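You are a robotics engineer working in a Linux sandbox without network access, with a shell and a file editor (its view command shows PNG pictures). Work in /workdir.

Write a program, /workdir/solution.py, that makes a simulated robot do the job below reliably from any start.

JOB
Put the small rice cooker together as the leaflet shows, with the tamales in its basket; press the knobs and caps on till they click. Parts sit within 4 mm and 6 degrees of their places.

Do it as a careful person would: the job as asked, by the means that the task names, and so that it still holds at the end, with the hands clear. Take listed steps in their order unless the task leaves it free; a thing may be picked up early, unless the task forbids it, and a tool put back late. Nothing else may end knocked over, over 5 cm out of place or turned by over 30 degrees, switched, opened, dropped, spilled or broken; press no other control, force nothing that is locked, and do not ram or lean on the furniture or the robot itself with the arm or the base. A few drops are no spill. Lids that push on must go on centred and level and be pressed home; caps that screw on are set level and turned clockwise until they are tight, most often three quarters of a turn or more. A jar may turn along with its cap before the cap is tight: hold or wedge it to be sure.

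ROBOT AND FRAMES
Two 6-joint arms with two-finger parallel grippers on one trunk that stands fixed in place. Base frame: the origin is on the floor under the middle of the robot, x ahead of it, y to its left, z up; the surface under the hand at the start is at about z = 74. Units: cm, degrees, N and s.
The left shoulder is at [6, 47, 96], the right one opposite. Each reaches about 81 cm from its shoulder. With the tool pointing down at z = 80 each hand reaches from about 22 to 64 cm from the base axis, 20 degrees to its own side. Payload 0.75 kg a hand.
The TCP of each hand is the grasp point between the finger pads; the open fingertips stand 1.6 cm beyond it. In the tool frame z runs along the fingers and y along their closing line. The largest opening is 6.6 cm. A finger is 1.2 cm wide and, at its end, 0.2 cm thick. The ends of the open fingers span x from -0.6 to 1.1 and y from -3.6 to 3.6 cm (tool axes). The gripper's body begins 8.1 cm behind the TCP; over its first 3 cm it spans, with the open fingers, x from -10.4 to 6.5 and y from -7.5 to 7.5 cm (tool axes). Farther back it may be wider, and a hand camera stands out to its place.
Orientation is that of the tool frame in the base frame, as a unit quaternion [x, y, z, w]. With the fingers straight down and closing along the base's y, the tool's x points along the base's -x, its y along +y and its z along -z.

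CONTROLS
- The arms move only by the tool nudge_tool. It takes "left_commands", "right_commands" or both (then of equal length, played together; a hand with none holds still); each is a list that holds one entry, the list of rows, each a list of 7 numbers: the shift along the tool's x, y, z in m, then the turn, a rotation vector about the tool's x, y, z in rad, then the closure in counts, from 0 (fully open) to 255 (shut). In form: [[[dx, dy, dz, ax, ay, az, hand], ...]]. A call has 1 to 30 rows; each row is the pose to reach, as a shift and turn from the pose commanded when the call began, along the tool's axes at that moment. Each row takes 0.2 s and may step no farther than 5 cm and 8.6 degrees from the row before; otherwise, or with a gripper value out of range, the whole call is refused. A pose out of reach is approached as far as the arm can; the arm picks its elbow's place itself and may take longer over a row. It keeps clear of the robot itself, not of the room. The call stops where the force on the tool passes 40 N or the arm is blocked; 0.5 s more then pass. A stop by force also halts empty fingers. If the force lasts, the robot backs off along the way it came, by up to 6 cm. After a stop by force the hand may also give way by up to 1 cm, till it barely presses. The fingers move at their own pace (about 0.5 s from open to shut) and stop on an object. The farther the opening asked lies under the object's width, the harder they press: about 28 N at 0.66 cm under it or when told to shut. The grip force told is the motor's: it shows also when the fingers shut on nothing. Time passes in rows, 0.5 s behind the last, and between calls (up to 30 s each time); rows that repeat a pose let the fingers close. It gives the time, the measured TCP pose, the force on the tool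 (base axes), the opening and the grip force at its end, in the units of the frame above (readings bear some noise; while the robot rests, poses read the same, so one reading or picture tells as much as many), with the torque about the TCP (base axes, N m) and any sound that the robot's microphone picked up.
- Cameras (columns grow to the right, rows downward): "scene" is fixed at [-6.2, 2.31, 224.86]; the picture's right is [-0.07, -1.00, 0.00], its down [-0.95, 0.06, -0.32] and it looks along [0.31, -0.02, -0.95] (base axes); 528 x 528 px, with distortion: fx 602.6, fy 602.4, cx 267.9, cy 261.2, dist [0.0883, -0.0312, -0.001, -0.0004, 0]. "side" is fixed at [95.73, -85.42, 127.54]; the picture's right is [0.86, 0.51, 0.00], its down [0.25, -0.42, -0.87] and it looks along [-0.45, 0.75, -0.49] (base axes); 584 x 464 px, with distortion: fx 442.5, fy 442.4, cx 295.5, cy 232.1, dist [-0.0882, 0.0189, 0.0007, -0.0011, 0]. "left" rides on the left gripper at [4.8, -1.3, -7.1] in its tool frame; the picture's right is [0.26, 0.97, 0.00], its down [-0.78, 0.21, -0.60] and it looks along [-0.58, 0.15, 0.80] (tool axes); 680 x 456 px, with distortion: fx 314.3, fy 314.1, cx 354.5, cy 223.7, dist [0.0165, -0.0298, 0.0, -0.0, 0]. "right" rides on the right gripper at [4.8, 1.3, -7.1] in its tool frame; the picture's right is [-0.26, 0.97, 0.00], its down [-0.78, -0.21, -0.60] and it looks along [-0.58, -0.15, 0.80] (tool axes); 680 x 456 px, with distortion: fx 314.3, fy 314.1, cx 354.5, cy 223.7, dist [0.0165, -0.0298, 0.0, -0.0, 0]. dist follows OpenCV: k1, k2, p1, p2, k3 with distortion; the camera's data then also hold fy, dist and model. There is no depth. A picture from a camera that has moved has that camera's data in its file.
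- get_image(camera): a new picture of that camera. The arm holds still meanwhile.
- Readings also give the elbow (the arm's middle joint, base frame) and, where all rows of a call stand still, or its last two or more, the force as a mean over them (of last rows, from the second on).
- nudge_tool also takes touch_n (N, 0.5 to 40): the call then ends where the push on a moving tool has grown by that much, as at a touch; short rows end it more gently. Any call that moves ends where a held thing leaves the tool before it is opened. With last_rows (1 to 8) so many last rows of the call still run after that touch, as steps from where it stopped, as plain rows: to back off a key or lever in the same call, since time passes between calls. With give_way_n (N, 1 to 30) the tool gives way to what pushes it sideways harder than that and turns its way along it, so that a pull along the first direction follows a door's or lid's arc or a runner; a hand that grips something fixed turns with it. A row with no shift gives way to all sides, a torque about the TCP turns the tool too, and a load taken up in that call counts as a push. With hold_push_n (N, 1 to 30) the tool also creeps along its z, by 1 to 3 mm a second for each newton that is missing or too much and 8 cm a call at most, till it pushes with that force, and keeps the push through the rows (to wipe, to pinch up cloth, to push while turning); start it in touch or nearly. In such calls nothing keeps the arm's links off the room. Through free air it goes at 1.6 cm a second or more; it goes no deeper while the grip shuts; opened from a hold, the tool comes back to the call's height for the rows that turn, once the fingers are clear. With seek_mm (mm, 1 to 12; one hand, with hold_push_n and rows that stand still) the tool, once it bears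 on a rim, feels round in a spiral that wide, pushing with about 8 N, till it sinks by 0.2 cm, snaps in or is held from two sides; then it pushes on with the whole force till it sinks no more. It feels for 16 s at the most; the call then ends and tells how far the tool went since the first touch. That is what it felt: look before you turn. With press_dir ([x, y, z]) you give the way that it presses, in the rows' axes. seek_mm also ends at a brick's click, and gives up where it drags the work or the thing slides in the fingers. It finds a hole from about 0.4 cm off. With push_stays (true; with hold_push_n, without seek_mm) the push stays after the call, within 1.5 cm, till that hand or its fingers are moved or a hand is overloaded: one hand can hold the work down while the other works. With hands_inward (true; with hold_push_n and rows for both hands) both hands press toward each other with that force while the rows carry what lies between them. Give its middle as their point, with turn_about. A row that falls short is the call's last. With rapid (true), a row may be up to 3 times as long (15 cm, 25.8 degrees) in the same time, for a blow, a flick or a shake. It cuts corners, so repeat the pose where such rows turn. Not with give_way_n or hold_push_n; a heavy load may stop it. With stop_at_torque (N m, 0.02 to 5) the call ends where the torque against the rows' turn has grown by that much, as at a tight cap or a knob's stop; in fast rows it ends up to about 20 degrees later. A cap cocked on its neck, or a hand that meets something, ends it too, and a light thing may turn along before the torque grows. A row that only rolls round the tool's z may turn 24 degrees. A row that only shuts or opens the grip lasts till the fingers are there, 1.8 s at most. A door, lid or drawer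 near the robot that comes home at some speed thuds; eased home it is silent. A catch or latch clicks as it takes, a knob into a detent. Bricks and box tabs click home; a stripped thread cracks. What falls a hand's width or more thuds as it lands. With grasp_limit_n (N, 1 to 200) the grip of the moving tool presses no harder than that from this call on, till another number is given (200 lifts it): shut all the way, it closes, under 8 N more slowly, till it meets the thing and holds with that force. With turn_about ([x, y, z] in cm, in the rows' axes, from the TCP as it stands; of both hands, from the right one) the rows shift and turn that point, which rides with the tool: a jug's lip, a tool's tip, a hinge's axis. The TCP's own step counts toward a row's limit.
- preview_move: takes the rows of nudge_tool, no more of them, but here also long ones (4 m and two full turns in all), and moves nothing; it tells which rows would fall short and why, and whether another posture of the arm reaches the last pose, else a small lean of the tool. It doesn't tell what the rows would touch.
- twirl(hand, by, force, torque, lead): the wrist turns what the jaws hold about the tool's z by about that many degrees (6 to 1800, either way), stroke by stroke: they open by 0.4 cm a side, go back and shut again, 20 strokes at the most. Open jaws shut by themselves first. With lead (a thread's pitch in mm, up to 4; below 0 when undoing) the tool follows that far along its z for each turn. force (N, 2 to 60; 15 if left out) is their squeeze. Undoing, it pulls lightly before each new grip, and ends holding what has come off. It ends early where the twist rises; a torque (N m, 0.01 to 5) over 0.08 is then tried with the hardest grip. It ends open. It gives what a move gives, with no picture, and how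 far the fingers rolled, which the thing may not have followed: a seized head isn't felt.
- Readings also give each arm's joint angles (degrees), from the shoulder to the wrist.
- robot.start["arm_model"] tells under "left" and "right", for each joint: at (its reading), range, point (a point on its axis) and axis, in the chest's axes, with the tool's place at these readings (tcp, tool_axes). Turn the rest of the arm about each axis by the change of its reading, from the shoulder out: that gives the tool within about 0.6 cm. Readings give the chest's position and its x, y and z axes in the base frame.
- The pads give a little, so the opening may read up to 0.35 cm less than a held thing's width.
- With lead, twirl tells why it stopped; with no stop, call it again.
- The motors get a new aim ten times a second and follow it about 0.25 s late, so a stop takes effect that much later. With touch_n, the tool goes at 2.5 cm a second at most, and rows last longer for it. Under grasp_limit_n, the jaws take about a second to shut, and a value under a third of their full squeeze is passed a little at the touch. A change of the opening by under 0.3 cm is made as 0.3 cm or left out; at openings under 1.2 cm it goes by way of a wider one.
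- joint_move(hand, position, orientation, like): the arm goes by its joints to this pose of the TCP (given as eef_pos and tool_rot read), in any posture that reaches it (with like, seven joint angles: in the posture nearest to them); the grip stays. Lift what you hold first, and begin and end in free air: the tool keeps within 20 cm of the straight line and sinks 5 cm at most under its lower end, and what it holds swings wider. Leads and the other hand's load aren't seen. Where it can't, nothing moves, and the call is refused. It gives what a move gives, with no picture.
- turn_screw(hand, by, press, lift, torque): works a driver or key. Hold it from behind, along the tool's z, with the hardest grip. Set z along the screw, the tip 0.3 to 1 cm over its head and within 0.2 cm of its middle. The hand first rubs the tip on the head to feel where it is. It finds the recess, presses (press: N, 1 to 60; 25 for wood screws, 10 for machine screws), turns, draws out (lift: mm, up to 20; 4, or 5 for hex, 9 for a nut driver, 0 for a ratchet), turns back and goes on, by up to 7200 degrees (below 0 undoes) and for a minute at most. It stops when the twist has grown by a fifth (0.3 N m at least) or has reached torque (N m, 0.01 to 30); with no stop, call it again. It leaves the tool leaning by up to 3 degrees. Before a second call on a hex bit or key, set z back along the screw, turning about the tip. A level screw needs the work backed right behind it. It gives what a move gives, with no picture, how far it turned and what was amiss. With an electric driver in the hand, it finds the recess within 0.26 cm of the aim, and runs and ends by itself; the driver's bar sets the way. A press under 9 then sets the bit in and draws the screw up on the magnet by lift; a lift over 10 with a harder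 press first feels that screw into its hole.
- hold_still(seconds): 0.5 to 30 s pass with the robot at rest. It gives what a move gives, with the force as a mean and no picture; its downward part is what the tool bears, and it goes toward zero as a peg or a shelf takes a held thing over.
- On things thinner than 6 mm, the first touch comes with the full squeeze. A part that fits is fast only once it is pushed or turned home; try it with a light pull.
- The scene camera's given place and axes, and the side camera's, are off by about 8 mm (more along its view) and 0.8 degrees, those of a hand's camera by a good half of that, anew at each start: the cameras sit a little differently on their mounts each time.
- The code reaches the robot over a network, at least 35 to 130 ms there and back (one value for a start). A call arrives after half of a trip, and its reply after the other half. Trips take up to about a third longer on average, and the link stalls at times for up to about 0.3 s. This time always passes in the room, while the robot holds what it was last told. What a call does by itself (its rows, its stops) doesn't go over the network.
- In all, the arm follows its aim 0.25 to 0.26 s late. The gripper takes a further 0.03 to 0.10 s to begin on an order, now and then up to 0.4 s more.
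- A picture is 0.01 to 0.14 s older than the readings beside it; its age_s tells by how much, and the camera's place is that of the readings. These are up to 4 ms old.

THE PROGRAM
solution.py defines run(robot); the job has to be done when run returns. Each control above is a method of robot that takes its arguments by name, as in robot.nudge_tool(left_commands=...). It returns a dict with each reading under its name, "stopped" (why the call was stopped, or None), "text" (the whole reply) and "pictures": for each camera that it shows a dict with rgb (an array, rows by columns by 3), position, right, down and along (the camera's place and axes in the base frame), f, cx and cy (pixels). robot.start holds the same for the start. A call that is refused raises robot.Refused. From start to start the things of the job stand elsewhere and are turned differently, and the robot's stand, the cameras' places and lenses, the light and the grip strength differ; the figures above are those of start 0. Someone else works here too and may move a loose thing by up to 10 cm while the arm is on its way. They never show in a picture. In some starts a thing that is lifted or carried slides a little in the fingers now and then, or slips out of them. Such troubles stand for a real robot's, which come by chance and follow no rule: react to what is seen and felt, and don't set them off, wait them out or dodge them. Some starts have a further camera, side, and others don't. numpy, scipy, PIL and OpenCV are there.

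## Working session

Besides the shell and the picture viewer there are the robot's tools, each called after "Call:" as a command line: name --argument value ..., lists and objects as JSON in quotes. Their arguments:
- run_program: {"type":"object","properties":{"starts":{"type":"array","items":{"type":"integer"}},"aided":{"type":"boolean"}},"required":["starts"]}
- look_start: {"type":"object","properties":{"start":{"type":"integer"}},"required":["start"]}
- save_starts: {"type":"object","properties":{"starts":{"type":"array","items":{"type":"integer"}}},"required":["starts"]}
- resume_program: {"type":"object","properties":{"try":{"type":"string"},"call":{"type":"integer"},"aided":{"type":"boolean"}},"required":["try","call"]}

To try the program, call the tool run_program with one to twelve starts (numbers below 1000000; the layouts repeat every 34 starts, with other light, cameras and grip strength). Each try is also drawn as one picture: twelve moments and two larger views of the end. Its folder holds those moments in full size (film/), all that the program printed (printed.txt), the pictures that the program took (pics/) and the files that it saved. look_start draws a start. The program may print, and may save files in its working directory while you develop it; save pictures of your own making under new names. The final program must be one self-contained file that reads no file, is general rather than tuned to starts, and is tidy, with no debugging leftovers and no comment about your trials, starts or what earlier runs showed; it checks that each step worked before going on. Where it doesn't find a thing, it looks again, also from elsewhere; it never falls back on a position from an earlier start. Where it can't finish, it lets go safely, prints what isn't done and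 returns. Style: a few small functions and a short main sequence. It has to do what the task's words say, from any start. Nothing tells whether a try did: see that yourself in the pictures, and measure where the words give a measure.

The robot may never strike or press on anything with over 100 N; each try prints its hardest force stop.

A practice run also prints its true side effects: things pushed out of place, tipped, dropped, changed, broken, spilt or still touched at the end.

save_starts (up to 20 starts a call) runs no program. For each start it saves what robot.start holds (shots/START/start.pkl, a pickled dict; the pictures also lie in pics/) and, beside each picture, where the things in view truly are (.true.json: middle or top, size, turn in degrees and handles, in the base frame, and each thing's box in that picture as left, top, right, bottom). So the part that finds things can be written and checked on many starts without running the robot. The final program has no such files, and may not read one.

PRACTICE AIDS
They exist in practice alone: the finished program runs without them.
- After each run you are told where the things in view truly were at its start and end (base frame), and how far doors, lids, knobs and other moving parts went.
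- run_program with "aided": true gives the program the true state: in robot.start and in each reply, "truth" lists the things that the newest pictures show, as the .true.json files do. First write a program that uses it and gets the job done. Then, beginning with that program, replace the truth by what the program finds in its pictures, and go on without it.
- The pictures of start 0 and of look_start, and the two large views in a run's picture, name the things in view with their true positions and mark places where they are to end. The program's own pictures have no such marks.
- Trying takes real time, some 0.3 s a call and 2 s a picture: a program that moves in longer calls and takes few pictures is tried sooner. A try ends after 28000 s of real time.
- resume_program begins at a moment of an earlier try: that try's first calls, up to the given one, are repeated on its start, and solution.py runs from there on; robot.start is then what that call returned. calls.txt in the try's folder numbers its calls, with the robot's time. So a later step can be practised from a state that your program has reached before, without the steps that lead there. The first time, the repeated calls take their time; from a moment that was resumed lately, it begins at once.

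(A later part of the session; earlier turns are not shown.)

```bash
cd /workdir; cat src/f_find.py src/g_plan.py
```

```text
# ---------------------------------------------------------------- finding things

# mean and deviation of lightness, redness and blueness (see View.colours)
WHITE = (0.40, -0.17, 0.23), (0.22, 0.10, 0.10)
GREY = (0.17, -0.16, 0.26), (0.20, 0.09, 0.10)
BLACK = (-1.15, -0.13, 0.28), (0.40, 0.15, 0.20)
GREEN = (-0.45, -0.60, -0.32), (0.45, 0.18, 0.18)
BLUE = (-0.20, -0.50, 0.62), (0.45, 0.17, 0.20)
RED = (-0.60, 0.85, 0.00), (0.45, 0.35, 0.25)
ORANGE = (-0.30, 0.45, -0.55), (0.40, 0.20, 0.25)
MAIZE = (0.08, -0.02, -0.17), (0.32, 0.07, 0.08)
BARE = (-0.10, 0.00, -0.05), (0.60, 0.12, 0.15)

# Half length and half width from above, height, and the least turn after which it looks the same (0: round).
Kind = namedtuple("Kind", "colour length width height period")
KINDS = {
    "body": Kind(WHITE, 9.2, 9.2, 11.5, 360), "basket": Kind(GREEN, 8.3, 8.3, 5.0, 180),
    "pot": Kind(BLACK, 7.5, 7.5, 9.4, 0), "outer lid": Kind(WHITE, 8.9, 8.9, 2.4, 360),
    "inner lid": Kind(GREY, 8.4, 8.4, 1.0, 0), "drip cup": Kind(BLUE, 2.3, 2.3, 4.8, 0),
    "vent cap": Kind(GREEN, 1.45, 1.45, 1.7, 0), "button cap": Kind(ORANGE, 1.05, 1.05, 1.6, 0),
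    "float valve": Kind(RED, 0.8, 0.8, 2.7, 0), "paddle holder": Kind(BLACK, 2.0, 2.0, 6.1, 0),
    "lid knob": Kind(BLACK, 1.9, 1.9, 2.2, 0), "paddle": Kind(GREY, 0.9, 0.9, 17.0, 180),
    "timer knob": Kind(GREY, 1.35, 1.35, 1.8, 0), "tamale": Kind(MAIZE, 3.9, 1.3, 2.2, 180),
    "leaflet": Kind(WHITE, 21, 21, 30, 360),
    "paddle socket": Kind(BLACK, 0.9, 0.9, 3.45, 0), "valve socket": Kind(BLACK, 0.5, 0.5, 1.0, 0),
}
BIG = ("body", "basket", "pot", "outer lid", "inner lid")
TOP_HEAVY = ("paddle", "float valve")
FIXTURES = ("leaflet", "paddle socket", "valve socket")
WHOLE_TABLE = (22, -68), (84, 68)

# A way to rest on the table: the pose over the middle of its footprint, that footprint at some heights,
# the turns that have to be tried, and how likely it is.
Stance = namedtuple("Stance", "pose length width heights yaws odds")


def stances(name):
    kind = KINDS[name]
    if name == "leaflet":
        return [Stance(frame(rotation=turn(EY, 28.6)), 0, 0, [10], np.arange(-15, 16, 5), 1.0)]
    heights = np.arange(kind.height - 0.2, 1.5, -3.5) if name.startswith("paddle") else [kind.height - 0.2]
    yaws = np.arange(0, kind.period + 1e-3, 4 if name in BIG else 12)
    standing = Stance(np.eye(4), kind.length, kind.width, heights, yaws, 1.0)
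    on_side = frame((-kind.height / 2, 0, kind.width), turn(EY, 90) @ turn(EZ, 90))
    lying = Stance(on_side, kind.height / 2, kind.width, [1.5 * kind.width], np.arange(0, 360, 15), 0.9)
    return [standing] if name in (*BIG, *FIXTURES, "tamale") else [standing, lying]


def oblong(stance):
    return stance.length > stance.width + 1


def likeness(colours, name):
    mean, deviation = np.float32(KINDS[name].colour if name in KINDS else BARE)
    return np.exp(-0.5 * np.square((colours - mean) / deviation).sum(-1))


def colour_maps(views, masks, name, grid, heights):
    """For each place of the grid: how much the views see the thing's colour at these heights, and how much they see."""
    sums = 0.0
    for view, mask in zip(views, masks):
        layers = np.float32(np.dstack([mask * likeness(view.colours, name), mask]))
        sharpness = np.minimum(view.focal[0] / np.linalg.norm(grid - view.pose[:3, 3], axis=2) / 8, 1) ** 2
        for height in heights:
            pixels = view.project(grid + height * EZ)
            sums += sample(layers, pixels) * (sharpness * view.shows(pixels) / len(heights) / len(views))[..., None]
    return np.float32(sums)


def contrast(maps, stance, yaw, cell, wall):
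    """How much more of the colour lies on the footprint than just round it, wherever it is laid."""
    reach = int((max(stance.length, stance.width) + 1.5) / cell)
    x, y = (np.dstack(np.mgrid[-reach:reach + 1, -reach:reach + 1][::-1] * cell) @ turn(EZ, yaw)[:2, :2]).transpose(2, 0, 1)
    outside = np.hypot((np.abs(x) - abs(stance.length - stance.width)).clip(0), y) - stance.width
    inner, outer = (cv2.filter2D(maps, -1, np.float32(zone / zone.sum()))
                    for zone in ((outside < 0) & (outside > -wall), (outside > 0.3) & (outside < 1.4)))
    return inner[..., 0] / (inner[..., 1] + 0.02) - 0.8 * outer[..., 0] / (outer[..., 1] + 0.005)


def coloured_places(name, stance, views, masks, area):
    """The places whose colours look most like the thing."""
    cell = 0.6 if name in BIG else 0.35
    grid = table_grid(cell, *area)
    maps = colour_maps(views, masks, name, grid, stance.heights)
    yaws = np.arange(0, 180, 10 if oblong(stance) else 180)
    scores = np.array([contrast(maps, stance, yaw, cell, 1.5 if name == "body" else 99) for yaw in yaws])
    best = scores.max(0)
    for _ in range(3 if name in BIG else 10):
        spot = np.unravel_index(best.argmax(), best.shape)
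        if best[spot] > max(0.03, 0.25 * scores.max()):
            for reverse in (0, 180) if oblong(stance) and stance.odds < 1 else (0,):
                yield upright(grid[spot], yaws[scores[:, spot[0], spot[1]].argmax()] + reverse)
        best[np.linalg.norm(grid - grid[spot], axis=2) < max(3, stance.length)] = 0


class Guess:
    """A thing put on trial at some place, with the views that show that place best."""

    def __init__(self, name, stance, place, views, others):
        self.stance, self.anchor, self.large = stance, Node(place), name in BIG or name == "leaflet"
        self.thing, middle = Thing(name, stance.pose, self.anchor), place[:3, 3] + EZ * stance.heights[0] / 2
        self.views = sorted((view for view in views if view.shows(view.project(middle))),
                            key=lambda view: np.linalg.norm(view.pose[:3, 3] - middle) / view.focal[0])[:5]
        self.others = [other for other in others if np.linalg.norm(other.pose[:3, 3] - middle) < 25]
        self.score = self.slide(3.5 if self.large else 2.1, 21)

    def slide(self, reach, count):
        """Moves along the table to where the edges fit best, and tells how much speaks for that place."""
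        steps = np.linspace(-reach, reach, count)
        slides = np.dstack([*np.meshgrid(steps, steps), np.zeros((count, count))]).reshape(-1, 3)
        score = np.zeros(len(slides))
        for view in self.views:
            points, pixels, normals, weight = (column[::2] for column in view.outline(self.thing, self.others))
            if len(points):
                rates = np.stack([view.project(points + d) - pixels for d in np.eye(3)], 1)
                coarse = self.large and np.abs(rates[0]).max() > 5
                score += weight @ (view.edginess(pixels[:, None] + slides @ rates, normals, coarse)[0] - 0.2)
        score = cv2.GaussianBlur(score.reshape(count, count), (0, 0), 0.7)
        self.anchor.local = shifted(self.anchor.local, slides[score.argmax()])
        return score.max()

    def settle(self, reaches):
        belief = Belief()
        belief.doubt(self.anchor, spread((0.6, 0.6, 0.2), looseness(self.thing.name) / (1 if len(self.views) > 1 else 3)))
        seen = self.views, [self.thing], self.others
        belief.fit(*seen, reaches, 0.0 if self.large else belief.grope(*seen))

    def refine(self):
        self.settle((7, 4) if self.large else (4,))
        place, turns = self.anchor.local, []
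        for yaw in [0] if oblong(self.stance) or self.thing.name == "leaflet" else self.stance.yaws:
            self.anchor.local = place @ upright((0, 0, 0), yaw)
            turns.append((self.slide(0, 1) if self.large else self.slide(1, 11), self.anchor.local))
        self.anchor.local = max(turns, key=lambda option: option[0])[1]
        self.settle((5, 3, 2))
        middle = apply(self.thing.pose, [[0, 0, min(KINDS[self.thing.name].height / 2, 3)]])
        apart = all(other.shape.distance(apply(inv(other.pose), middle))[0] > 0 for other in self.others)
        seen = self.views, self.thing, self.others
        self.score = apart * self.stance.odds * agreement(*seen) - max(0.25 - tint(*seen), 0)
        return self


def agreement(views, thing, others):
    """The share of the thing's outline that lies on edges, over the views; little outline counts for less."""
    shares, amounts = np.array([view.support(thing, others) for view in views] + [(0, 8)]).T
    return shares @ amounts / amounts.sum()


def tint(views, thing, others):
    """How much of the thing's colour lies just inside its outline."""
    inside = []
    for view in views:
        points, pixels, normals, weight = view.outline(thing, others)
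        depth = np.maximum(0.4 * view.focal[0] / np.linalg.norm(points - view.pose[:3, 3], axis=1), 2.5)
        if np.any(weight == 1):
            inside.extend(likeness(sample(view.colours, (pixels - depth[:, None] * normals)[weight == 1]), thing.name))
    return np.mean(inside) if inside else 0.0


def looseness(name):
    """How far a thing may tilt (degrees) where it lies on the edge of a mat, and how far it may be turned."""
    return np.array([1, 1, 0]) * min(6, 9 / KINDS[name].length) + [0, 0, 10]


def find(name, views, others, area=WHOLE_TABLE, everywhere=False):
    """The best guess for a thing that is none of the others, and its score. Goes by colour, or tries everywhere."""
    masks = [view.without([apply(other.pose, hull) for other in others for hull in other.shape.hulls()], 2)
             for view in views]
    best, score = None, 0.0
    for stance in stances(name):
        if everywhere:
            spots = table_grid(7 if name in BIG or name == "leaflet" else 4, *area).reshape(-1, 3)
            places = [upright(spot, yaw) for spot in spots for yaw in (stance.yaws if name == "leaflet" else [0])]
        else:
            places = coloured_places(name, stance, views, masks, area)
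        guesses = sorted((Guess(name, stance, place, views, others) for place in places), key=lambda guess: -guess.score)
        for guess in guesses[:4]:
            if guess.views and score < 0.52 and guess.refine().score > score:
                best, score = Thing(name, guess.thing.pose), guess.score
        if score >= 0.52 or everywhere:
            break
    return best, score


def find_mats(views, things):
    """A map, in cm, of where no bare wood is; what the things hide is taken to be like its surroundings."""
    masks = [view.without([apply(t.pose, hull) for t in things for hull in t.shape.hulls()], 2) for view in views]
    maps = colour_maps(views, masks, "table", table_grid(1), [0])
    maps /= maps[..., 1:] + 0.005
    maps = cv2.GaussianBlur(maps, (0, 0), 0.7) + 0.05 * cv2.GaussianBlur(maps, (0, 0), 5)
    return maps[..., 0] < 0.35 * maps[..., 1]
# ---------------------------------------------------------------- planning

BACK_OFF = 5.0
ROUND = np.arange(0, 360, 10)

# Where the pads can take a part: points and their azimuths, the width there, and how much wider the fingers let go.
Hold = namedtuple("Hold", "points azimuths width room")
Move = namedtuple("Move", "cost arm grasp target final")


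def round_hold(height, radius):
    return Hold(np.tile((0, 0, height), (len(ROUND), 1)), ROUND, 2 * radius, 1.6)


def wall_hold(height, radius, thickness):
    points = turn(EZ, ROUND) @ (radius, 0, height)
    return Hold(np.vstack([points, points]), np.r_[ROUND + 90, ROUND - 90], thickness, 2.2)


HOLDS = {
    "timer knob": round_hold(1.45, 1.35), "button cap": round_hold(1.38, 1.05), "vent cap": round_hold(1.4, 1.45),
    "lid knob": round_hold(1.4, 1.9), "float valve": round_hold(2.35, 0.79), "drip cup": round_hold(4.35, 2.29),
    "paddle holder": round_hold(5.6, 1.99), "paddle": round_hold(8.0, 0.9), "inner lid": round_hold(2.6, 0.8),
    "outer lid": round_hold(3.55, 1.7), "pot": wall_hold(8.5, 7.4, 0.2), "basket": wall_hold(3.7, 8.245, 0.25),
    "body": wall_hold(9.8, 8.52, 1.4),
    "tamale": Hold(np.array([(x, 0, 1.7) for x in (0, -1, 1, -2, 2) * 2]), np.repeat([0, 180], 5), 2.7, 0.7),
}


@functools.cache
def grasps(name):
    """All tool poses, in the part's frame, in which it can be held, and how little each is liked."""
    hold, tilts = HOLDS[name], np.arange(-175, 180, 5)[:, None]
    poses = frame(hold.points, pointing(hold.azimuths, tilts)) @ frame(-PAD)
    costs = np.square((tilts - 20) / 70) + (name == "tamale") * 0.05 * np.square(hold.points[:, 0])
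    return poses.reshape(-1, 4, 4), costs.ravel()


def gaps(centres, radii, things, floor=TABLE + 0.4):
    """For stacks of balls: the least distance, up to 3 cm, from the things, the table, the wall and the platform."""
    points, shape = centres.reshape(-1, 3), centres.shape[:-1]
    (x, y, z), radii = points.T, np.broadcast_to(radii, shape).ravel()
    least = np.minimum(np.min([z - floor, 62.5 - y, np.maximum(x - 19.3, z - 83.5)], 0) - radii, 3)
    for thing in things:
        corners, reach = apply(thing.pose, thing.shape.corners), radii[:, None] + 3
        near = np.all((points > corners.min(0) - reach) & (points < corners.max(0) + reach), 1)
        if near.any():
            least[near] = np.minimum(least[near], thing.shape.distance(apply(inv(thing.pose), points[near])) - radii[near])
    return least.reshape(shape).min(-1)


def room_for(name, poses, things):
    """For a stack of poses: how far a part would stand from the things."""
    shape, points = SHAPES[name], np.vstack([apply(thing.pose, thing.shape.corners) for thing in things])
    points = points[np.linalg.norm(points[:, None] - poses[::12, :3, 3], axis=2).min(1) < 24]
    inward = [shape.distance(apply(inv(pose), points)).min(initial=3) for pose in poses]
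    return np.minimum(inward, gaps(apply(poses, shape.corners), 0, things, 0))


def strain(q):
    """How awkward joint angles are; infinite where they cannot be reached."""
    spare = np.minimum(q - JOINT_RANGE[0], JOINT_RANGE[1] - q)
    cost = np.sum(np.square((1 - spare / (10, 6, 30, 50, 15, 40)).clip(0)), -1) + np.square((3.4 - q[..., 2] / 7).clip(0))
    return np.where(np.all(spare > 0, -1), cost, np.inf)


def lowest(name, pose):
    return apply(pose, SHAPES[name].corners)[:, 2].min()


def grasp_costs(arm, name, pose, holds, rise, things):
    """For a part at a pose: the cost of each grasp, with room to lift the part and to back off."""
    tools = pose @ holds
    ways = [tools, shifted(tools, rise * EZ), tools @ frame(-2 * EZ), tools @ frame(-BACK_OFF * EZ)]
    cost, least = np.where(tools[:, 2, 2] < -0.2, 0.0, np.inf), np.full(len(tools), 3.0)
    for way in ways:
        ok = np.isfinite(cost)
        cost[ok] = np.maximum(cost[ok], strain(arm.solve(way[ok])))
    floor = min(lowest(name, pose), TABLE + 0.4)
    for way, part in zip(ways, (pose, shifted(pose, rise * EZ), pose, pose)):
        ok = np.isfinite(cost) & (least > 0.1)
        if ok.any():
            centres, radii = arm.balls(arm.solve(way[ok]), HOLDS[name].width + HOLDS[name].room)
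            radii -= 0.2 * (radii < 0.3)
            least[ok] = np.minimum(least[ok], gaps(centres, radii, [*things, Thing(name, part)], floor))
    return np.where(least > 0.1, cost + (6 if name == "tamale" else 2) * np.square((1 - least / 0.7).clip(0)), np.inf)


def first_costs(arms, part, lift, things):
    """For each arm the cost of taking the part up in each grasp; grasps like those that failed cost more."""
    holds, dislike = grasps(part.name)
    return [dislike + grasp_costs(arm, part.name, part.pose, holds, lift, things)
            + sum(1.5 * np.exp(-np.square(angle(holds[:, :3, 2], move.grasp[:3, 2]) / 25))
                  for move in part.failures if move.arm is arm) for arm in arms]


def best_move(arms, name, holds, first, targets, rise, things):
    """The cheapest way to one of the (pose, cost) targets, given each arm's cost for taking up each grasp."""
    best = Move(np.inf, None, None, None, True)
    for (target, extra), (arm, costs) in itertools.product(sorted(targets, key=lambda t: t[1]), zip(arms, first)):
        ok = np.flatnonzero(costs + extra < best.cost)
        if len(ok):
            total = costs[ok] + extra + grasp_costs(arm, name, target, holds[ok], rise, things)
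            if total.min() < best.cost:
                best = Move(total.min(), arm, holds[ok[total.argmin()]], target, True)
    return best


def plan(arms, part, lift, targets, rise, things, rests):
    """The next move for a part: straight to a target or, where that is awkward, to a rest on the table."""
    (holds, dislike), name = grasps(part.name), part.name
    first = first_costs(arms, part, lift, things)
    best = best_move(arms, name, holds, first, targets, rise, things)
    if best.cost < 3.0 + min(extra for _, extra in targets) or np.isinf(first).all():
        return best
    last = [dislike + np.min([extra + grasp_costs(arm, name, target, holds, rise, things) for target, extra in targets], 0)
            for arm in arms]
    for count, rest in enumerate(rests):
        onward = best_move(arms, name, holds, last, [(rest, 2.0)], 2, things).cost
        if onward < best.cost:
            move = best_move(arms, name, holds, first, [(rest, onward)], 2, things)
            best = move._replace(final=False) if move.cost < best.cost else best
        if best.cost < 2.5 + np.min(first) + np.min(last) + 0.01 * count:
            break
    return best


def route(arm, goal, clearance):
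    """Joint angles by which the arm gets to those of the goal clear of everything, or None."""
    ends = np.array([arm.q, goal])
    poses, room = arm.pose_at(ends), clearance(ends)

    @functools.cache
    def margin(a, b):
        """The least clearance on a leg, leaving out where it is as tight as at the nearby end of the way."""
        q = np.linspace(a, b, int(np.abs(np.subtract(a, b)) @ [1, 1, 0.8, 0.3, 0.4, 0.2] / 1.2) + 2)
        away, free = np.linalg.norm(arm.pose_at(q)[:, None, :3, 3] - poses[:, :3, 3], axis=2), clearance(q)
        return np.where(free > (room - 0.2 + 0.15 * away).min(1), 3, free).min()

    stops = []
    for pose in poses:
        inward = unit((arm.shoulder[:3, 3] - pose[:3, 3]) * [1, 1, 0])
        q = arm.solve(shifted(pose, np.array([up * EZ + back * inward for up in (3, 7, 12, 18, 25) for back in (0, 5, 12)])))
        stops.append([()] + [(tuple(stop),) for stop in q[np.isfinite(strain(q))]])
    ways = [(tuple(arm.q), *a, *b, tuple(goal)) for a, b in itertools.product(*stops)]
    ways.sort(key=lambda way: np.linalg.norm(np.diff(way, axis=0), axis=1).sum() + 8 * len(way))
    for least, way in itertools.product((1.8, 1.0, 0.3), ways):
        if all(margin(*way[i:][:2]) > least for i in (0, -2, len(way) // 2 - 1)):
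            return np.array(way[1:])
```

```bash
cd /workdir; cat src/h_cell.py; cat dev/m1.py dev/dbg.py dev/rec.py build.py
```

```text
# ---------------------------------------------------------------- the robot at its table

# Spots for the left hand (mirrored for the right): x, y, z, azimuth and tilt.
REST, TUCKED = (22, 28, 106, -45, 0), (7, 19, 104, -88, 0)
TOUR = ((34, 20, 102, -45, 10), (20, 16, 102, -20, 0), (38, 6, 103, -10, 15), (45, 22, 104, -85, 15),
        (52, 42, 102, -40, 0), (36, 48, 101, -80, 10), (22, 46, 101, 0, 0))
SURE, FAIR, FAINT = 0.4, 0.3, 0.22


def spot(arm, x, y, z, azimuth, tilt):
    return joint_angles(inv(arm.shoulder) @ frame((x, y * arm.side, z), pointing(azimuth * arm.side, tilt)))


class Cell:
    """The two arms, the things on the table and the belief that ties them together."""

    def __init__(self, robot):
        self.robot, self.belief, self.things, self.lost = robot, Belief(), [], set()
        self.mats = self.bounds = None
        self.arms = [Arm(robot, self.belief, name) for name in ("left", "right")]
        self.arms[0].partner, self.arms[1].partner = self.arms[::-1]
        self.overhead = self.belief.doubt(Node(camera_pose(robot.start["pictures"]["scene"])), spread(1, 0.8))

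    def named(self, name):
        return [thing for thing in self.things if thing.name == name]

    def others(self, thing):
        return [other for other in self.things if other is not thing]

    def clearance(self, arm, q):
        """For stacks of joint angles: how far the arm and its load keep from everything."""
        centres, radii = arm.balls(q, arm.opening)
        if arm.held:
            skin = arm.held.shape.edges[arm.held.shape.edges[:, 9] < 1][::2]
            points = apply(arm.pose_at(q) @ inv(arm.tool.pose) @ arm.held.pose, skin[:, :3])
            centres, radii = np.concatenate([centres, points], 1), np.r_[radii, skin[:, 9]]
        partner, sizes = arm.partner.balls(arm.partner.q, WIDEST)
        apart = np.linalg.norm(centres[:, :, None] - partner[sizes > 1.5], axis=3) - sizes[sizes > 1.5] - radii[:, None]
        return np.minimum(gaps(centres, radii, self.others(arm.held)), apart.min((1, 2)) - 3)

    def travel(self, arm, goal):
        """Takes the arm to these joint angles, round whatever is in the way."""
        if not np.isfinite(goal).all():
            raise Trouble(f"the {arm.name} arm cannot reach there")
        if np.abs(goal - arm.q).max() > 2:
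            way = route(arm, goal, functools.partial(self.clearance, arm))
            if way is None:
                raise Trouble(f"the {arm.name} arm has no clear way")
            for stop in way:
                arm.go([stop])

    def withdraw(self, arm):
        self.travel(arm, spot(arm, *REST))

    def picture(self, arm=None):
        name = arm.name if arm else "scene"
        return self.robot.get_image(camera=name)["pictures"][name]

    def align(self, arm, pictures):
        """Fits the camera's mount to the fingers, which stand out dark and sharp in the mean of its pictures."""
        mean = np.float32(np.mean([picture["rgb"] for picture in pictures], 0))
        view = View({**pictures[0], "rgb": mean}, arm.camera)
        fingers = Thing("fingers", np.eye(4), arm.tool, finger_edges(arm.opening))
        points, _, normals, _ = view.outline(fingers, [])
        shifts = np.array(list(itertools.product(np.arange(-1.2, 1.21, 0.1), np.arange(-1.2, 1.21, 0.1), np.arange(-1.8, 1.81, 0.1))))
        pixels = view.project(points - (shifts @ arm.tool.pose[:3, :3].T)[:, None])
        steps = np.abs(sample(mean, pixels + 3 * normals) - sample(mean, pixels - 3 * normals)).sum((1, 2))
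        arm.camera.local = shifted(arm.camera.local, shifts[steps.argmax()])
        for _ in range(4):
            self.belief.fit([view], [fingers], [], (4, 2))

    def view(self, arm=None, picture=None):
        """A picture, a new one if none is given, from a hand or from overhead, less the arms."""
        view = View(picture or self.picture(arm), arm.camera if arm else self.overhead)
        for seen in self.arms:
            if seen is arm:
                view.free = view.without([apply(arm.tool.pose, hull) for hull in finger_hulls(arm.opening)], 5)
            else:
                view.cover(*seen.balls(seen.q, seen.opening))
        return view

    def register(self, view):
        """Corrects the arm's model from one picture of known things, however far off it still is."""
        belief, things, before, outcomes = self.belief, self.things, self.belief.save(), []
        belief.follow([view])
        amounts = {thing: view.outline(thing, things)[3].sum() for thing in things if thing.name in BIG}
        seen = sorted((thing for thing in amounts if amounts[thing] > 30), key=lambda thing: -amounts[thing])
        for first in range(len(seen)):
            for thing in seen[first:] + seen[:first]:
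                belief.lock(view, thing, things)
            belief.fit([view], seen, things, (10, 6, 3, 2))
            shares, sizes = np.array([view.support(thing, things) for thing in seen]).T
            outcomes.append((shares @ sizes / (sizes.sum() + 8), belief.save()))
            belief.restore(before)
            if outcomes[-1][0] > 0.55:
                break
        share, state = max(outcomes, key=lambda outcome: outcome[0], default=(0, before))
        belief.restore(state if share > 0.42 else before)
        belief.follow([view])
        return share > 0.42

    def discover(self, name, views, least, slack=0.3, **where):
        """Adds the thing to the known ones if the views show it."""
        thing, score = find(name, views, self.things, **where)
        note("find", name, round(score, 2))  # DBG
        if score > least:
            self.things.append(thing)
            self.put(thing, thing.pose, slack)
        return score > least

    def put(self, thing, pose, slack=0.3):
        """Takes the thing to rest on the table in about this pose; a small one that seems level is level."""
        tilt = looseness(thing.name)[0] / 2 if pose[2, 2] > 0.7 else 7
        if tilt > 1.9 and pose[2, 2] > np.cos(np.radians(4.5)):
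            pose, tilt = upright(pose[:3, 3], heading(pose[:3, 0])), 0.5
        thing.parent, thing.local = None, pose
        self.attach(thing, None, spread((slack, slack, 0.2), (tilt, tilt, 3)))
        self.lost.discard(thing)

    def survey(self):
        """Calibrates the arms against the big parts on a tour of the table, and finds everything in its pictures."""
        belief, shots = self.belief, []
        for arm in self.arms:
            arm.go([spot(arm, *REST)])
            arm.go([spot(arm, *TUCKED)])
        overhead = self.view()
        self.discover("leaflet", [overhead], FAIR, 5, area=((64, -36), (86, 50)), everywhere=True)
        for name in BIG:
            self.discover(name, [overhead], SURE, 5)
        belief.fit([overhead], self.things, self.things, (3, 2))
        for arm in self.arms:
            tour = []
            for place in (REST, *TOUR, REST):
                arm.go([spot(arm, *place)])
                tour += [(arm.q, self.picture(arm))] if place in TOUR else []
            self.align(arm, [picture for _, picture in tour])
            now = arm.q
            for q, picture in tour:
                arm.stand(q)
                view = self.view(arm, picture)
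                shots.append((arm, q, view, self.register(view)))
            arm.stand(now)
        for name in BIG:
            if not self.named(name):
                self.discover(name, [view for *_, view, good in shots if good], SURE)
        for arm, q, view, _ in shots:
            now = arm.q
            arm.stand(q)
            self.register(view)
            arm.stand(now)
        belief.fit([overhead], self.things, self.things, (3, 2))
        views = [overhead] + [view for *_, view, _ in shots]
        for name in (*KINDS, "tamale", "tamale"):
            if name == "tamale" or name != "leaflet" and not self.named(name):
                self.discover(name, views, FAIR if name in FIXTURES else FAINT)
        self.mats = find_mats(views, self.things)
        taken = np.vstack([apply(thing.pose, thing.shape.corners[thing.shape.corners[:, 2] < 1])[:, :2] for thing in self.things])
        self.bounds = np.array([taken.min(0), taken.max(0)]).clip((24, -58), (72, 58))

    def track(self, views, thing):
        """Finds the thing in the views, anywhere within its doubt. Tells how well it fits."""
        belief, before, outcomes = self.belief, self.belief.save(), []
        for guides in ([], views, views[::-1][:1]):
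            for view in guides:
                belief.lock(view, thing, self.things)
            belief.fit(views, [thing], self.things, (4, 2.5), belief.grope(views, [thing], self.things))
            share = max(agreement([view], thing, self.things) for view in views)
            outcomes.append((agreement(views, thing, self.things), share, belief.save()))
            belief.restore(before)
            if outcomes[-1][0] > 0.5:
                break
        _, share, state = max(outcomes, key=lambda outcome: outcome[0])
        belief.restore(state if share > FAINT else before)
        belief.follow(views)
        return share

    def refresh(self, views):
        """Fits everything that the views show near where it is believed to be."""
        for thing in self.things:
            if thing.parent is None:
                self.belief.doubt(thing, spread((0.03, 0.03, 0.005), (0.02, 0.02, 0.1 * (KINDS[thing.name].period > 0))), 1)
        self.belief.follow(views)
        seen = [thing for thing in self.things
                if thing.name != "leaflet" and max(view.support(thing, self.things, 4)[0] for view in views) > SURE]
        self.belief.fit(views, seen, self.things, (6, 3, 2))

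    def attach(self, thing, parent, deviations):
        """From now on the thing moves with this node."""
        thing.local = inv(parent.pose) @ thing.pose if parent else thing.pose
        thing.parent = parent
        self.belief.doubt(thing, deviations * ([1] * 5 + [KINDS[thing.name].period > 0]) + 1e-3)

    def search(self, thing):
        """Finds a thing that is not where it was, from more and more places, which differ from time to time."""
        last, views, known = thing.pose[:3, 3], [], self.others(thing)
        places = TOUR + self.belief.random.uniform(-1, 1, np.shape(TOUR)) * (3, 3, 1, 15, 4) + (0, 0, 1, 0, 4)
        stops = sorted(itertools.product(self.arms, places), key=lambda stop: np.linalg.norm(
            apply(stop[0].pose_at(spot(stop[0], *stop[1])), (-10, 0, 25))[:2] - last[:2]))
        for count, (arm, place) in enumerate(stops, 1):
            with contextlib.suppress(Trouble):
                self.withdraw(arm.partner)
                if arm.opening < WIDEST - 0.3:
                    self.withdraw(arm)
                    arm.set_fingers(WIDEST)
                self.travel(arm, spot(arm, *place))
                views.append(self.view(arm))
                self.refresh(views[-1:])
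            if count in (2, 4, 8, len(stops)) and views:
                area = (np.maximum(last[:2] - 14, WHOLE_TABLE[0]), last[:2] + 14) if count < 8 else WHOLE_TABLE
                found, score = find(thing.name, views, [other for other in known if not other.rides_on(thing)], area)
                note("search", thing.name, count, round(score, 2))  # DBG
                if score > (SURE if count < len(stops) else FAIR):
                    self.things = [*known, thing]
                    return self.put(thing, found.pose)
        raise Trouble(f"the {thing.name} is nowhere to be seen")

    def on_mat(self, points):
        """Which of the points are over a mat."""
        x, y = np.rint(points[..., :2] - WHOLE_TABLE[0]).astype(int).T
        return self.mats[y.clip(0, len(self.mats) - 1), x.clip(0, self.mats.shape[1] - 1)].T

    def rests(self, part, near=(35, 0)):
        """Poses in which the part can be put down on a free place, level unless it is big; its own place first."""
        others, options = self.others(part), []
        for stance in stances(part.name):
            if stance.odds < 1 and part.pose[2, 2] > 0.7 or stance.odds == 1 and part.name in TOP_HEAVY:
                continue
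            margin = min(stance.length, 6) + 0.3
            places = np.vstack([table_grid(2.5, self.bounds[0] + margin, self.bounds[1] - margin).reshape(-1, 3), part.pose[:3, 3]])
            disc = np.vstack([turn(EZ, ROUND) @ EX * share for share in (1, 0.7, 0.35)])
            mat = self.on_mat(places[:, None] + disc * (stance.length + 1.5 * (part.name not in BIG)))
            places[:, 2] = TABLE + 0.4 * mat.any(1)
            free = gaps(places[:, None] + disc * stance.length + 1.5 * EZ, 0.5, others, 0) > 1.5
            places = places[free & (mat.all(1) | ~mat.any(1) | (part.name in BIG))]
            away = np.linalg.norm(places[:, None, :2] - [near, part.pose[:2, 3]], axis=2)
            order = np.where(away[:, 1] < 0.1, 0, away[:, 0])
            yaws = range(0, 360, 30 if KINDS[part.name].period or stance.odds < 1 else 60)
            options += [(order[i], [upright(places[i], yaw) @ stance.pose for yaw in yaws]) for i in np.argsort(order)[:50]]
        return [pose for _, poses in sorted(options, key=lambda option: option[0]) for pose in poses]
def run(robot):
    r=Rec(robot); STATE['robot']=r
    try:
        if RESUME: cell,_=restore(RESUME,r)
        else: cell=Cell(r); cell.survey(); checkpoint(cell)
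        assemble(cell)
        for arm in cell.arms: watch(cell,arm)
        [cell.view(a) for a in cell.arms]+[cell.view()]
        print('ALL DONE',[s.name for s in pending(cell,True)])
    except Exception: traceback.print_exc(file=__import__('sys').stdout)
    r.save(); print('\n'*2500)
RESUME=None
NAMES={'small cooker body':'body','small inner pot':'pot','steamer basket':'basket','rice paddle':'paddle'}
STATE={'robot':None,'n':0,'truth':[]}
def note(*a):
    r=STATE['robot']; print('[%d]'%(len(r.log)-1+STATE.get('base',0) if r else 0),*a)
def dbg_draw(view,things,focus):
    im=view.rgb[:,:,::-1].copy(); im[view.free==0]=im[view.free==0]//4*3+np.uint8([40,0,0])
    for t in things:
        _,px,n,w=view.outline(t,things)
        for p,ww in zip(px,w): cv2.circle(im,tuple(np.int32(p*16)),12,(255,0,255) if t is focus else (0,255,255),-1,cv2.LINE_AA,4)
    return im[::-1,::-1]
def true_of(thing):
    L=STATE['robot'].log; c=apply(thing.pose,(0,0,KINDS[thing.name].height/2 if thing.name!='inner lid' else 2.6))
    for n,k,o,t in L[::-1]:
        m=[x for x in o.get('truth') or [] if NAMES.get(x['name'],x['name'])==thing.name]
        if m:
            x=min(m,key=lambda x:np.linalg.norm(c-x['centre'])); p=np.array(x['centre'])
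            if thing.name=='body': p=p+turn(EZ,x['yaw'])@[.15,2.7,0]
            return p,c,x
    return None,c,None
def check(tag,cell,part,share,views,step=None):
    p,c,x=true_of(part); s=''
    if step:
        L=inv(seat(cell.things,step))@part.pose; _,_,t,y=misfit(part,seat(cell.things,step)); s+=' off %s t%.1f y%.1f'%(L[:3,3],t,y)
    if p is not None and (views or tag=='final'):
        ref=cell.named(step.base if step else 'body')[0]; pb,cb,xb=true_of(ref)
        if pb is not None: s+=' | err %s T%.0f'%(((c-cb)-(p-pb))@cell.named('body')[0].pose[:3,:3],x['tilt'])+(' dy%.0f'%wrap(heading(part.pose[:3,0])-x['yaw']-heading(cell.named('body')[0].pose[:3,0])+true_of(cell.named('body')[0])[2]['yaw'],180) if KINDS[part.name].period else '')+(' z%.1f'%(x['foot_top_z'][0]-xb['foot_top_z'][0]) if step else '')
    if part.parent and not isinstance(part.parent,Thing):
        w=twist_between(frame(PAD),part.parent.local); s+=' hand %s %s'%(w[:3],np.degrees(w[3:]).round(1))
    note(tag,part.name,'%.2f'%share+('/%.2f'%tint(views,part,cell.things) if views else ''),s)
    if views:
        STATE['n']=len(STATE['robot'].log)-1+STATE.get('base',0)
        cv2.imwrite('d%03d_%s.jpg'%(STATE['n'],tag),np.hstack([dbg_draw(v,cell.things,part) for v in views if v.rgb.shape[0]==456]))
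def checkpoint(cell,extra=None):
    name=str(len(cell.robot.log)-1+STATE.get('base',0)); r=cell.robot; cell.robot=None; keep=[a.reply for a in cell.arms]
    for a in cell.arms: a.robot=None; a.reply={k:v for k,v in a.reply.items() if k!='pictures'}
    import io
    class P(pickle.Pickler):
        def persistent_id(s,o):
            if isinstance(o,type) and o.__name__ in('Cell','Arm','Joints','Node','Thing','Belief'): return ('c',o.__name__)
            if isinstance(o,Step): return ('t',STEPS.index(o))
            if isinstance(o,type) and o.__name__=='Move': return ('c','Move')
            if isinstance(o,Shape): return ('s',[k for k,v in SHAPES.items() if v is o][0])
    with open('ck_%s.pkl'%name,'wb') as f: P(f).dump((cell,len(r.log)-1+STATE.get('base',0),extra))
    cell.robot=r
    for a in cell.arms: a.robot=r
    note('checkpoint',name,'t=%.0f'%max(a.reply['t'] for a in cell.arms))
def restore(path,robot):
    class U(pickle.Unpickler):
        def persistent_load(s,i): return globals()[i[1]] if i[0]=='c' else STEPS[i[1]] if i[0]=='t' else SHAPES[i[1]]
    cell,STATE['base'],extra=U(open(path,'rb')).load(); cell.robot=robot
    for a in cell.arms: a.robot=robot
    return cell,extra
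import pickle, time, traceback
np.set_printoptions(precision=2,suppress=True,linewidth=200)
class Rec:
    def __init__(s,robot):
        s.r=robot; s.start=robot.start; s.Refused=robot.Refused; s.log=[('start',{},robot.start,None)]; s.tag=None
    def __getattr__(s,name):
        def f(**k):
            o=getattr(s.r,name)(**k); s.log.append((name,k,dict(o),s.tag)); return o
        return f
    def save(s):
        for n,k,o,t in s.log:
            if n!='start' and o.get('pictures'):
                o['pictures']={c:{**p,'rgb':cv2.imencode('.png',p['rgb'])[1]} for c,p in o['pictures'].items()}
        pickle.dump(s.log,open('log.pkl','wb'))
def load_log(path):
    log=pickle.load(open(path,'rb'))
    for n,k,o,t in log:
        if n!='start' and o.get('pictures'):
            for p in o['pictures'].values(): p['rgb']=cv2.imdecode(p['rgb'],1)
    return log
"""build.py [extra dev files...] -> solution.py ; with -m writes dev/sol.py (module for offline use)"""
import sys,glob
args=sys.argv[1:]; out='/workdir/solution.py'
if args and args[0]=='-m': out='/workdir/dev/sol.py'; args=args[1:]
files=sorted(glob.glob('/workdir/src/*.py'))+['/workdir/dev/'+a for a in args]
open(out,'w').write('\n\n'.join(open(f).read().rstrip('\n')+'\n' for f in files))
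```

```bash
cd /workdir; sed -n 1,270p src/i_job.py
```

```text
# ---------------------------------------------------------------- handling

# A part, the one that bears it, its place on that and its turn against the body; the height over that place
# where it has to find its way in, the height where it is clear of everything, and whether it clicks.
Step = namedtuple("Step", "name base offset yaw entry clear click")
STEPS = (
    Step("timer knob", "body", (-2.6, -12.9, 4.04), 0, 0.78, 0.9, True),
    Step("button cap", "body", (2.6, -12.9, 4.04), 0, 0.78, 0.9, True),
    Step("pot", "body", (0, 0, 3.98), 0, 7.45, 7.6, False),
    Step("basket", "pot", (0, 0, 8.63), 0, 0.6, 0.8, False),
    Step("tamale", "basket", (0, 4.24, 1.2), 0, 0.0, 0.5, False),
    Step("tamale", "basket", (0, -4.24, 1.2), 0, 0.0, 0.5, False),
    Step("tamale", "basket", (0, 0, 1.2), 0, 0.0, 0.5, False),
    Step("inner lid", "basket", (0, 0, 4.28), 0, 0.7, 0.8, False),
    Step("outer lid", "inner lid", (0, 0, 0.2), 0, 2.0, 4.2, False),
    Step("float valve", "outer lid", (-5.5, 0, 1.15), 0, 1.22, 1.3, False),
    Step("vent cap", "outer lid", (5.5, 0, 2.4), 0, 0.9, 1.2, True),
    Step("lid knob", "inner lid", (0, 0, 4.2), 0, 0.9, 1.0, True),
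    Step("paddle holder", "body", (9.3, -8.4, 3.95), 0, 4.45, 4.5, False),
    Step("drip cup", "body", (-9.3, -8.4, 5.22), 0, 3.18, 3.2, False),
    Step("paddle", "paddle holder", (0, 0, 0.45), 47.9, 5.65, 5.8, False),
)
HOVER = 2.4
BODY_WEIGHT = 8.0
TURNABLE = ("basket", "outer lid")
WATCHED = (*BIG, "tamale", "paddle")

# Where a part is tried, three times a look, relative to where it is believed to go in.
PECKS = np.vstack([np.zeros((2, 3)), turn(EZ, 137.5 * np.arange(16)) @ EX * np.linspace(0.08, 0.25, 16)[:, None]])


def ideal(step):
    """The part's place in the body's frame."""
    below = next((ideal(other) for other in STEPS if other.name == step.base), np.eye(4))
    return below @ upright(step.offset, step.yaw)


def seat(things, step, trueness=0.0):
    """Where the part belongs: on its base as that now sits or, with more trueness, as that ought to sit."""
    base, body = (next(thing for thing in things if thing.name == name) for name in (step.base, "body"))
    axes = body.pose[:3, :3]
    if step.base in TURNABLE:
        axes = axes @ turn(EZ, wrap(heading((inv(body.pose) @ base.pose)[:3, 0]), KINDS[step.base].period))
    pose = frame(base.pose[:3, 3], axes) @ upright(step.offset, step.yaw)
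    return twisted(pose, twist_between(pose, body.pose @ ideal(step)) * trueness * [1, 1, 0, 0, 0, 1])


def variants(step):
    """The poses, relative to the seat, in which the part may be let go, and how little each is liked."""
    turns = [upright((0, 0, 0), yaw) for yaw in range(0, 360, KINDS[step.name].period or 10)]
    if step.name == "tamale":
        return [(frame((0, 0, drop + 0.011 * abs(lean)), turn(EX, lean)) @ pose, abs(lean) / 12 + 2 * drop)
                for pose in turns for lean in range(-21, 22, 7) for drop in (0.05, 0.45)]
    if step.name == "paddle":
        return [(pose @ upright((0, 0, 0), skew), abs(skew) / 4) for pose in turns for skew in (0, 12, -12)]
    return [(shifted(pose, 0.4 * EZ * (step.name == "pot")), 0.0) for pose in turns]


def misfit(part, goal):
    """How far the part's middle is aside from and above the goal, how far it tilts and how far it is turned."""
    local, kind = inv(goal) @ part.pose, KINDS[part.name]
    x, y, z = apply(local, kind.height / 2 * EZ)
    yaw = abs(wrap(heading(local[:3, 0]), kind.period)) if kind.period else 0.0
    return np.array([np.hypot(x, y), abs(z - kind.height / 2), angle(local[:3, 2], EZ), yaw])


def fault(things, part):
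    """How far the part is off its seat; 1 is as far as is allowed."""
    if part.step.click or part.parent is None:
        return 0.0 if part.clicked else np.inf
    allowed = np.array([0.4, 0.45, 2.6 if part.name in BIG else 6, 3.6 if part.name in TURNABLE else 6])
    truenesses = (0, 0.85) if part.name in WATCHED and part.name != "paddle" else (0,)
    return max((misfit(part, seat(things, part.step, trueness)) / allowed).max() for trueness in truenesses)


def tool_goal(arm, target, rise=0.0):
    """The tool pose that brings the held part, as it now sits in the fingers, over the target."""
    part, target = arm.held, shifted(target, rise * EZ)
    held = inv(arm.tool.pose) @ part.pose
    if not KINDS[part.name].period:
        target = target @ upright((0, 0, 0), heading((arm.grasp @ held)[:3, 0]))
    return target @ inv(held)


def holding(arm):
    return arm.held is not None and arm.opening > HOLDS[arm.held.name].width / 2


def pick(cell, part, move, lift):
    """Takes the part up, after seeing that it is still where it was."""
    arm, hold = move.arm, HOLDS[part.name]
    cell.withdraw(arm.partner)
    for room in (3.0, 2.0, 1.4, hold.room):
        opening = min(hold.width + max(room, hold.room), WIDEST)
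        if gaps(*arm.balls(arm.solve(part.pose @ move.grasp), opening), cell.things, 0) > 0.3:
            break
    arm.set_fingers(opening)
    cell.travel(arm, arm.solve(part.pose @ move.grasp @ frame(-BACK_OFF * EZ)))
    cell.lost.add(part)
    for _ in range(2):
        view = cell.view(arm)
        share = cell.track([view], part)
        check("pick", cell, part, share, [view])  # DBG
        if share < (FAINT if part.name == "tamale" else FAIR):
            raise Trouble(f"the {part.name} is not where it was")
        cell.refresh([view])
        for _ in range(3):
            if np.linalg.norm(arm.lag(part.pose @ move.grasp)) > 0.22:
                arm.move(part.pose @ move.grasp)
    arm.set_fingers(0, grasp_limit_n=5 if part.name == "tamale" else 200)
    note("grip", arm.opening, arm.reading("finger_force"), arm.lag(part.pose @ move.grasp))  # DBG
    if not -0.55 < arm.opening - hold.width < 0.3 or arm.opening < hold.width / 2:
        arm.set_fingers(opening)
        raise Trouble(f"the fingers missed the {part.name}")
    aside = apply(inv(arm.tool.pose) @ part.pose @ move.grasp, PAD)[1]
    arm.pinch.local, arm.held, arm.grasp, arm.clicked = frame(PAD), part, move.grasp, False
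    cell.attach(part, arm.pinch, spread(0.02, 0.1))
    part.local = shifted(part.local, -aside * EY)
    cell.belief.doubt(arm.pinch, spread(0.1, 4 if part.name == "body" else 1.5 if part.name in WATCHED else 0.7))
    lifted = shifted(arm.tool.pose, lift * EZ)
    if part.name == "body":
        arm.push(-BODY_WEIGHT)
    for _ in range(3):
        arm.move(lifted)
        if arm.lag(lifted)[2] > -0.8:
            break
    examine(cell, arm, [cell.view(arm)])


def examine(cell, arm, views):
    """Sees how the part sits in the fingers, allowing for more and more of a slide."""
    part, best = arm.held, (-1, None)
    before = cell.belief.save()
    for scale in (1, 4):
        cell.belief.doubt(arm.pinch, scale * spread((0.1, 0.03, 0.1), 1.2 if part.name in BIG else (0.4, 1, 0.4)), 1)
        share = cell.track(views, part) - 0.015 * scale
        best = max(best, (share, cell.belief.save()), key=lambda option: option[0])
        cell.belief.restore(before)
        if share > SURE:
            break
    cell.belief.restore(best[1])
    cell.refresh(views)
    check("held", cell, part, best[0], views)  # DBG
    if best[0] < 0.2 or not holding(arm):
        raise Trouble(f"the {part.name} has slipped")


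def watch(cell, arm):
    """Takes a hand to where its camera sees the whole cooker."""
    x, y, _ = cell.named("body")[0].pose[:3, 3]
    cell.travel(arm, spot(arm, x - 13, y * arm.side + 22, 105, -62, 30))
    if arm.opening < WIDEST - 0.3:
        arm.set_fingers(WIDEST)


def see_cooker(cell, step, views):
    """Sees anew where the body, the step's base and the lid are, as far as they show; they may have been pushed a little."""
    for thing in cell.things:
        if thing.name == "body" or thing.parent and thing.name in (step.base, "outer lid") and thing.step is not step:
            amount = max(view.support(thing, cell.things)[1] for view in views)
            if amount > (40 if step.name in BIG else 6):
                yaw = 0.15 if thing.name == "body" else 1.5 * (thing.name in TURNABLE)
                cell.belief.doubt(thing, spread((0.055, 0.055, 0.007), (0.02, 0.02, yaw)), 1)
                share = cell.track(views, thing)
                note("cooker", thing.name, round(share, 2), round(amount))  # DBG
                if share < FAIR and amount > 60:
                    cell.lost |= {thing, *cell.named("body")}
                    raise Trouble(f"the {thing.name} is not where it was")


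def look_over(cell, step, eyes):
    """Sees how the first of the hands holds its part over the cooker."""
    views = [cell.view(eye) for eye in eyes]
    see_cooker(cell, step, views)
    examine(cell, eyes[0], views)
    check("over", cell, eyes[0].held, 0, views, step)  # DBG


def peck(arm, goal, entry):
    """Comes down lightly on the entry, from just above. Tells whether the part has gone in."""
    def height():
        return arm.lag(goal)[2]

    arm.move(shifted(goal, (entry + 0.3) * EZ), 0.3)
    free = arm.reading("contact_force")[2]
    for _ in range(3):
        arm.move(shifted(goal, (entry - 0.6) * EZ), 0.2)
        note("peck", arm.lag(goal), "of", entry, "F", free, arm.reading("contact_force"))  # DBG
        if height() < entry - 0.3 or arm.reading("contact_force")[2] > free + 3:
            break
    return height() < entry - 0.3


def press_home(arm, goal):
    """Pushes harder and harder, as long as the part is well in, till it clicks."""
    for force in (8, 15, 21, 27):
        if not arm.clicked and arm.lag(goal)[2] < (0.6 if force == 8 else 0.4):
            arm.push(force)
            note("push", force, arm.lag(goal), arm.reading("contact_force"))  # DBG
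    arm.push(0)
    return arm.clicked


def insert(cell, step, arm, variant, eyes):
    """Lines the held part up from above, always ending on the way down, and tries round till it goes in."""
    def goal(rise=0.0):
        return tool_goal(arm, seat(cell.things, step, 0.5 * (step.name == "tamale")) @ variant, rise)

    entry, refusals = step.entry - variant[2, 3], 0
    for offsets in PECKS.reshape(-1, 3, 3):
        for rise in (step.clear + 1.2, max(entry, 0) + 0.9):
            look_over(cell, step, eyes)
            arm.move(goal(rise), 0.3)
        for offset in offsets:
            if entry <= 0 or peck(arm, shifted(goal(), offset), entry):
                for _ in range(3):
                    if arm.lag(goal())[2] > 0.2 and not arm.clicked:
                        arm.move(goal(), 0.3)
                check("down", cell, arm.held, 0, [], step)  # DBG
                if press_home(arm, goal()) if step.click else arm.lag(goal())[2] < 0.45:
                    return
                refusals += 1
                break
            arm.move(goal(entry + 1.0), 0.3)
        arm.move(goal(step.clear + HOVER))
        cell.belief.doubt(arm.pinch, spread(0.03, (0.3, 3, 0.3)), 1)
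        if refusals > 1:
            break
    raise Trouble(f"the {step.name} does not go in")


def settle(cell, step, arm, variant, eyes):
    """Shifts the held part within the play of its seat till it is seen to sit well."""
    for allowed in (0.13, 0.16, 0.2, 0.25, np.inf):
        look_over(cell, step, eyes)
        target = seat(cell.things, step, 0.6 * (step.name != "paddle")) @ variant
        if np.all(misfit(arm.held, target) < allowed * np.array([1, 2.2, 15, 11])):
            break
        for rise in (0.4, 0.0):
            arm.move(tool_goal(arm, target, rise), 0.2)


def inspect(cell, part, eyes):
    """Sees how a part that was let go has come to sit, and how its loose neighbours do."""
    views = [cell.view(eye) for eye in eyes]
    see_cooker(cell, part.step, views)
    for thing in [part] + [other for other in cell.named(part.name) if other is not part and other.parent]:
        cell.belief.doubt(thing, spread((0.1, 0.1, 0.01), (0.1, 0.1, 1.5 * (KINDS[part.name].period > 0))), 1)
        share = cell.track(views, thing)
        _, above, tilt, _ = misfit(thing, seat(cell.things, thing.step))
        check("placed", cell, thing, share, views, thing.step)  # DBG
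        if share < FAIR and thing is part and not part.clicked:
            raise Trouble(f"the {part.name} is not to be seen in its place")
        if above < 0.25 and tilt < (1.6 if part.name in BIG else 3) and part.name != "paddle":
            cell.belief.level(thing, part.step.offset[2])
    cell.refresh(views)
    cell.lost.discard(part)
    check("final", cell, part, fault(cell.things, part), [], part.step)  # DBG


def place(cell, step, arm, variant, engaged):
    """Puts the held part in its seat unless it is engaged there, lets go of it and looks how it has come to sit."""
    part, eyes = arm.held, [arm, arm.partner] if step.name in WATCHED else [arm]
    if not engaged:
        cell.travel(arm, arm.solve(tool_goal(arm, seat(cell.things, step) @ variant, step.clear + HOVER)))
    for eye in eyes[1:]:
        watch(cell, eye)
    if not engaged:
        insert(cell, step, arm, variant, eyes)
    if step.name in WATCHED:
```

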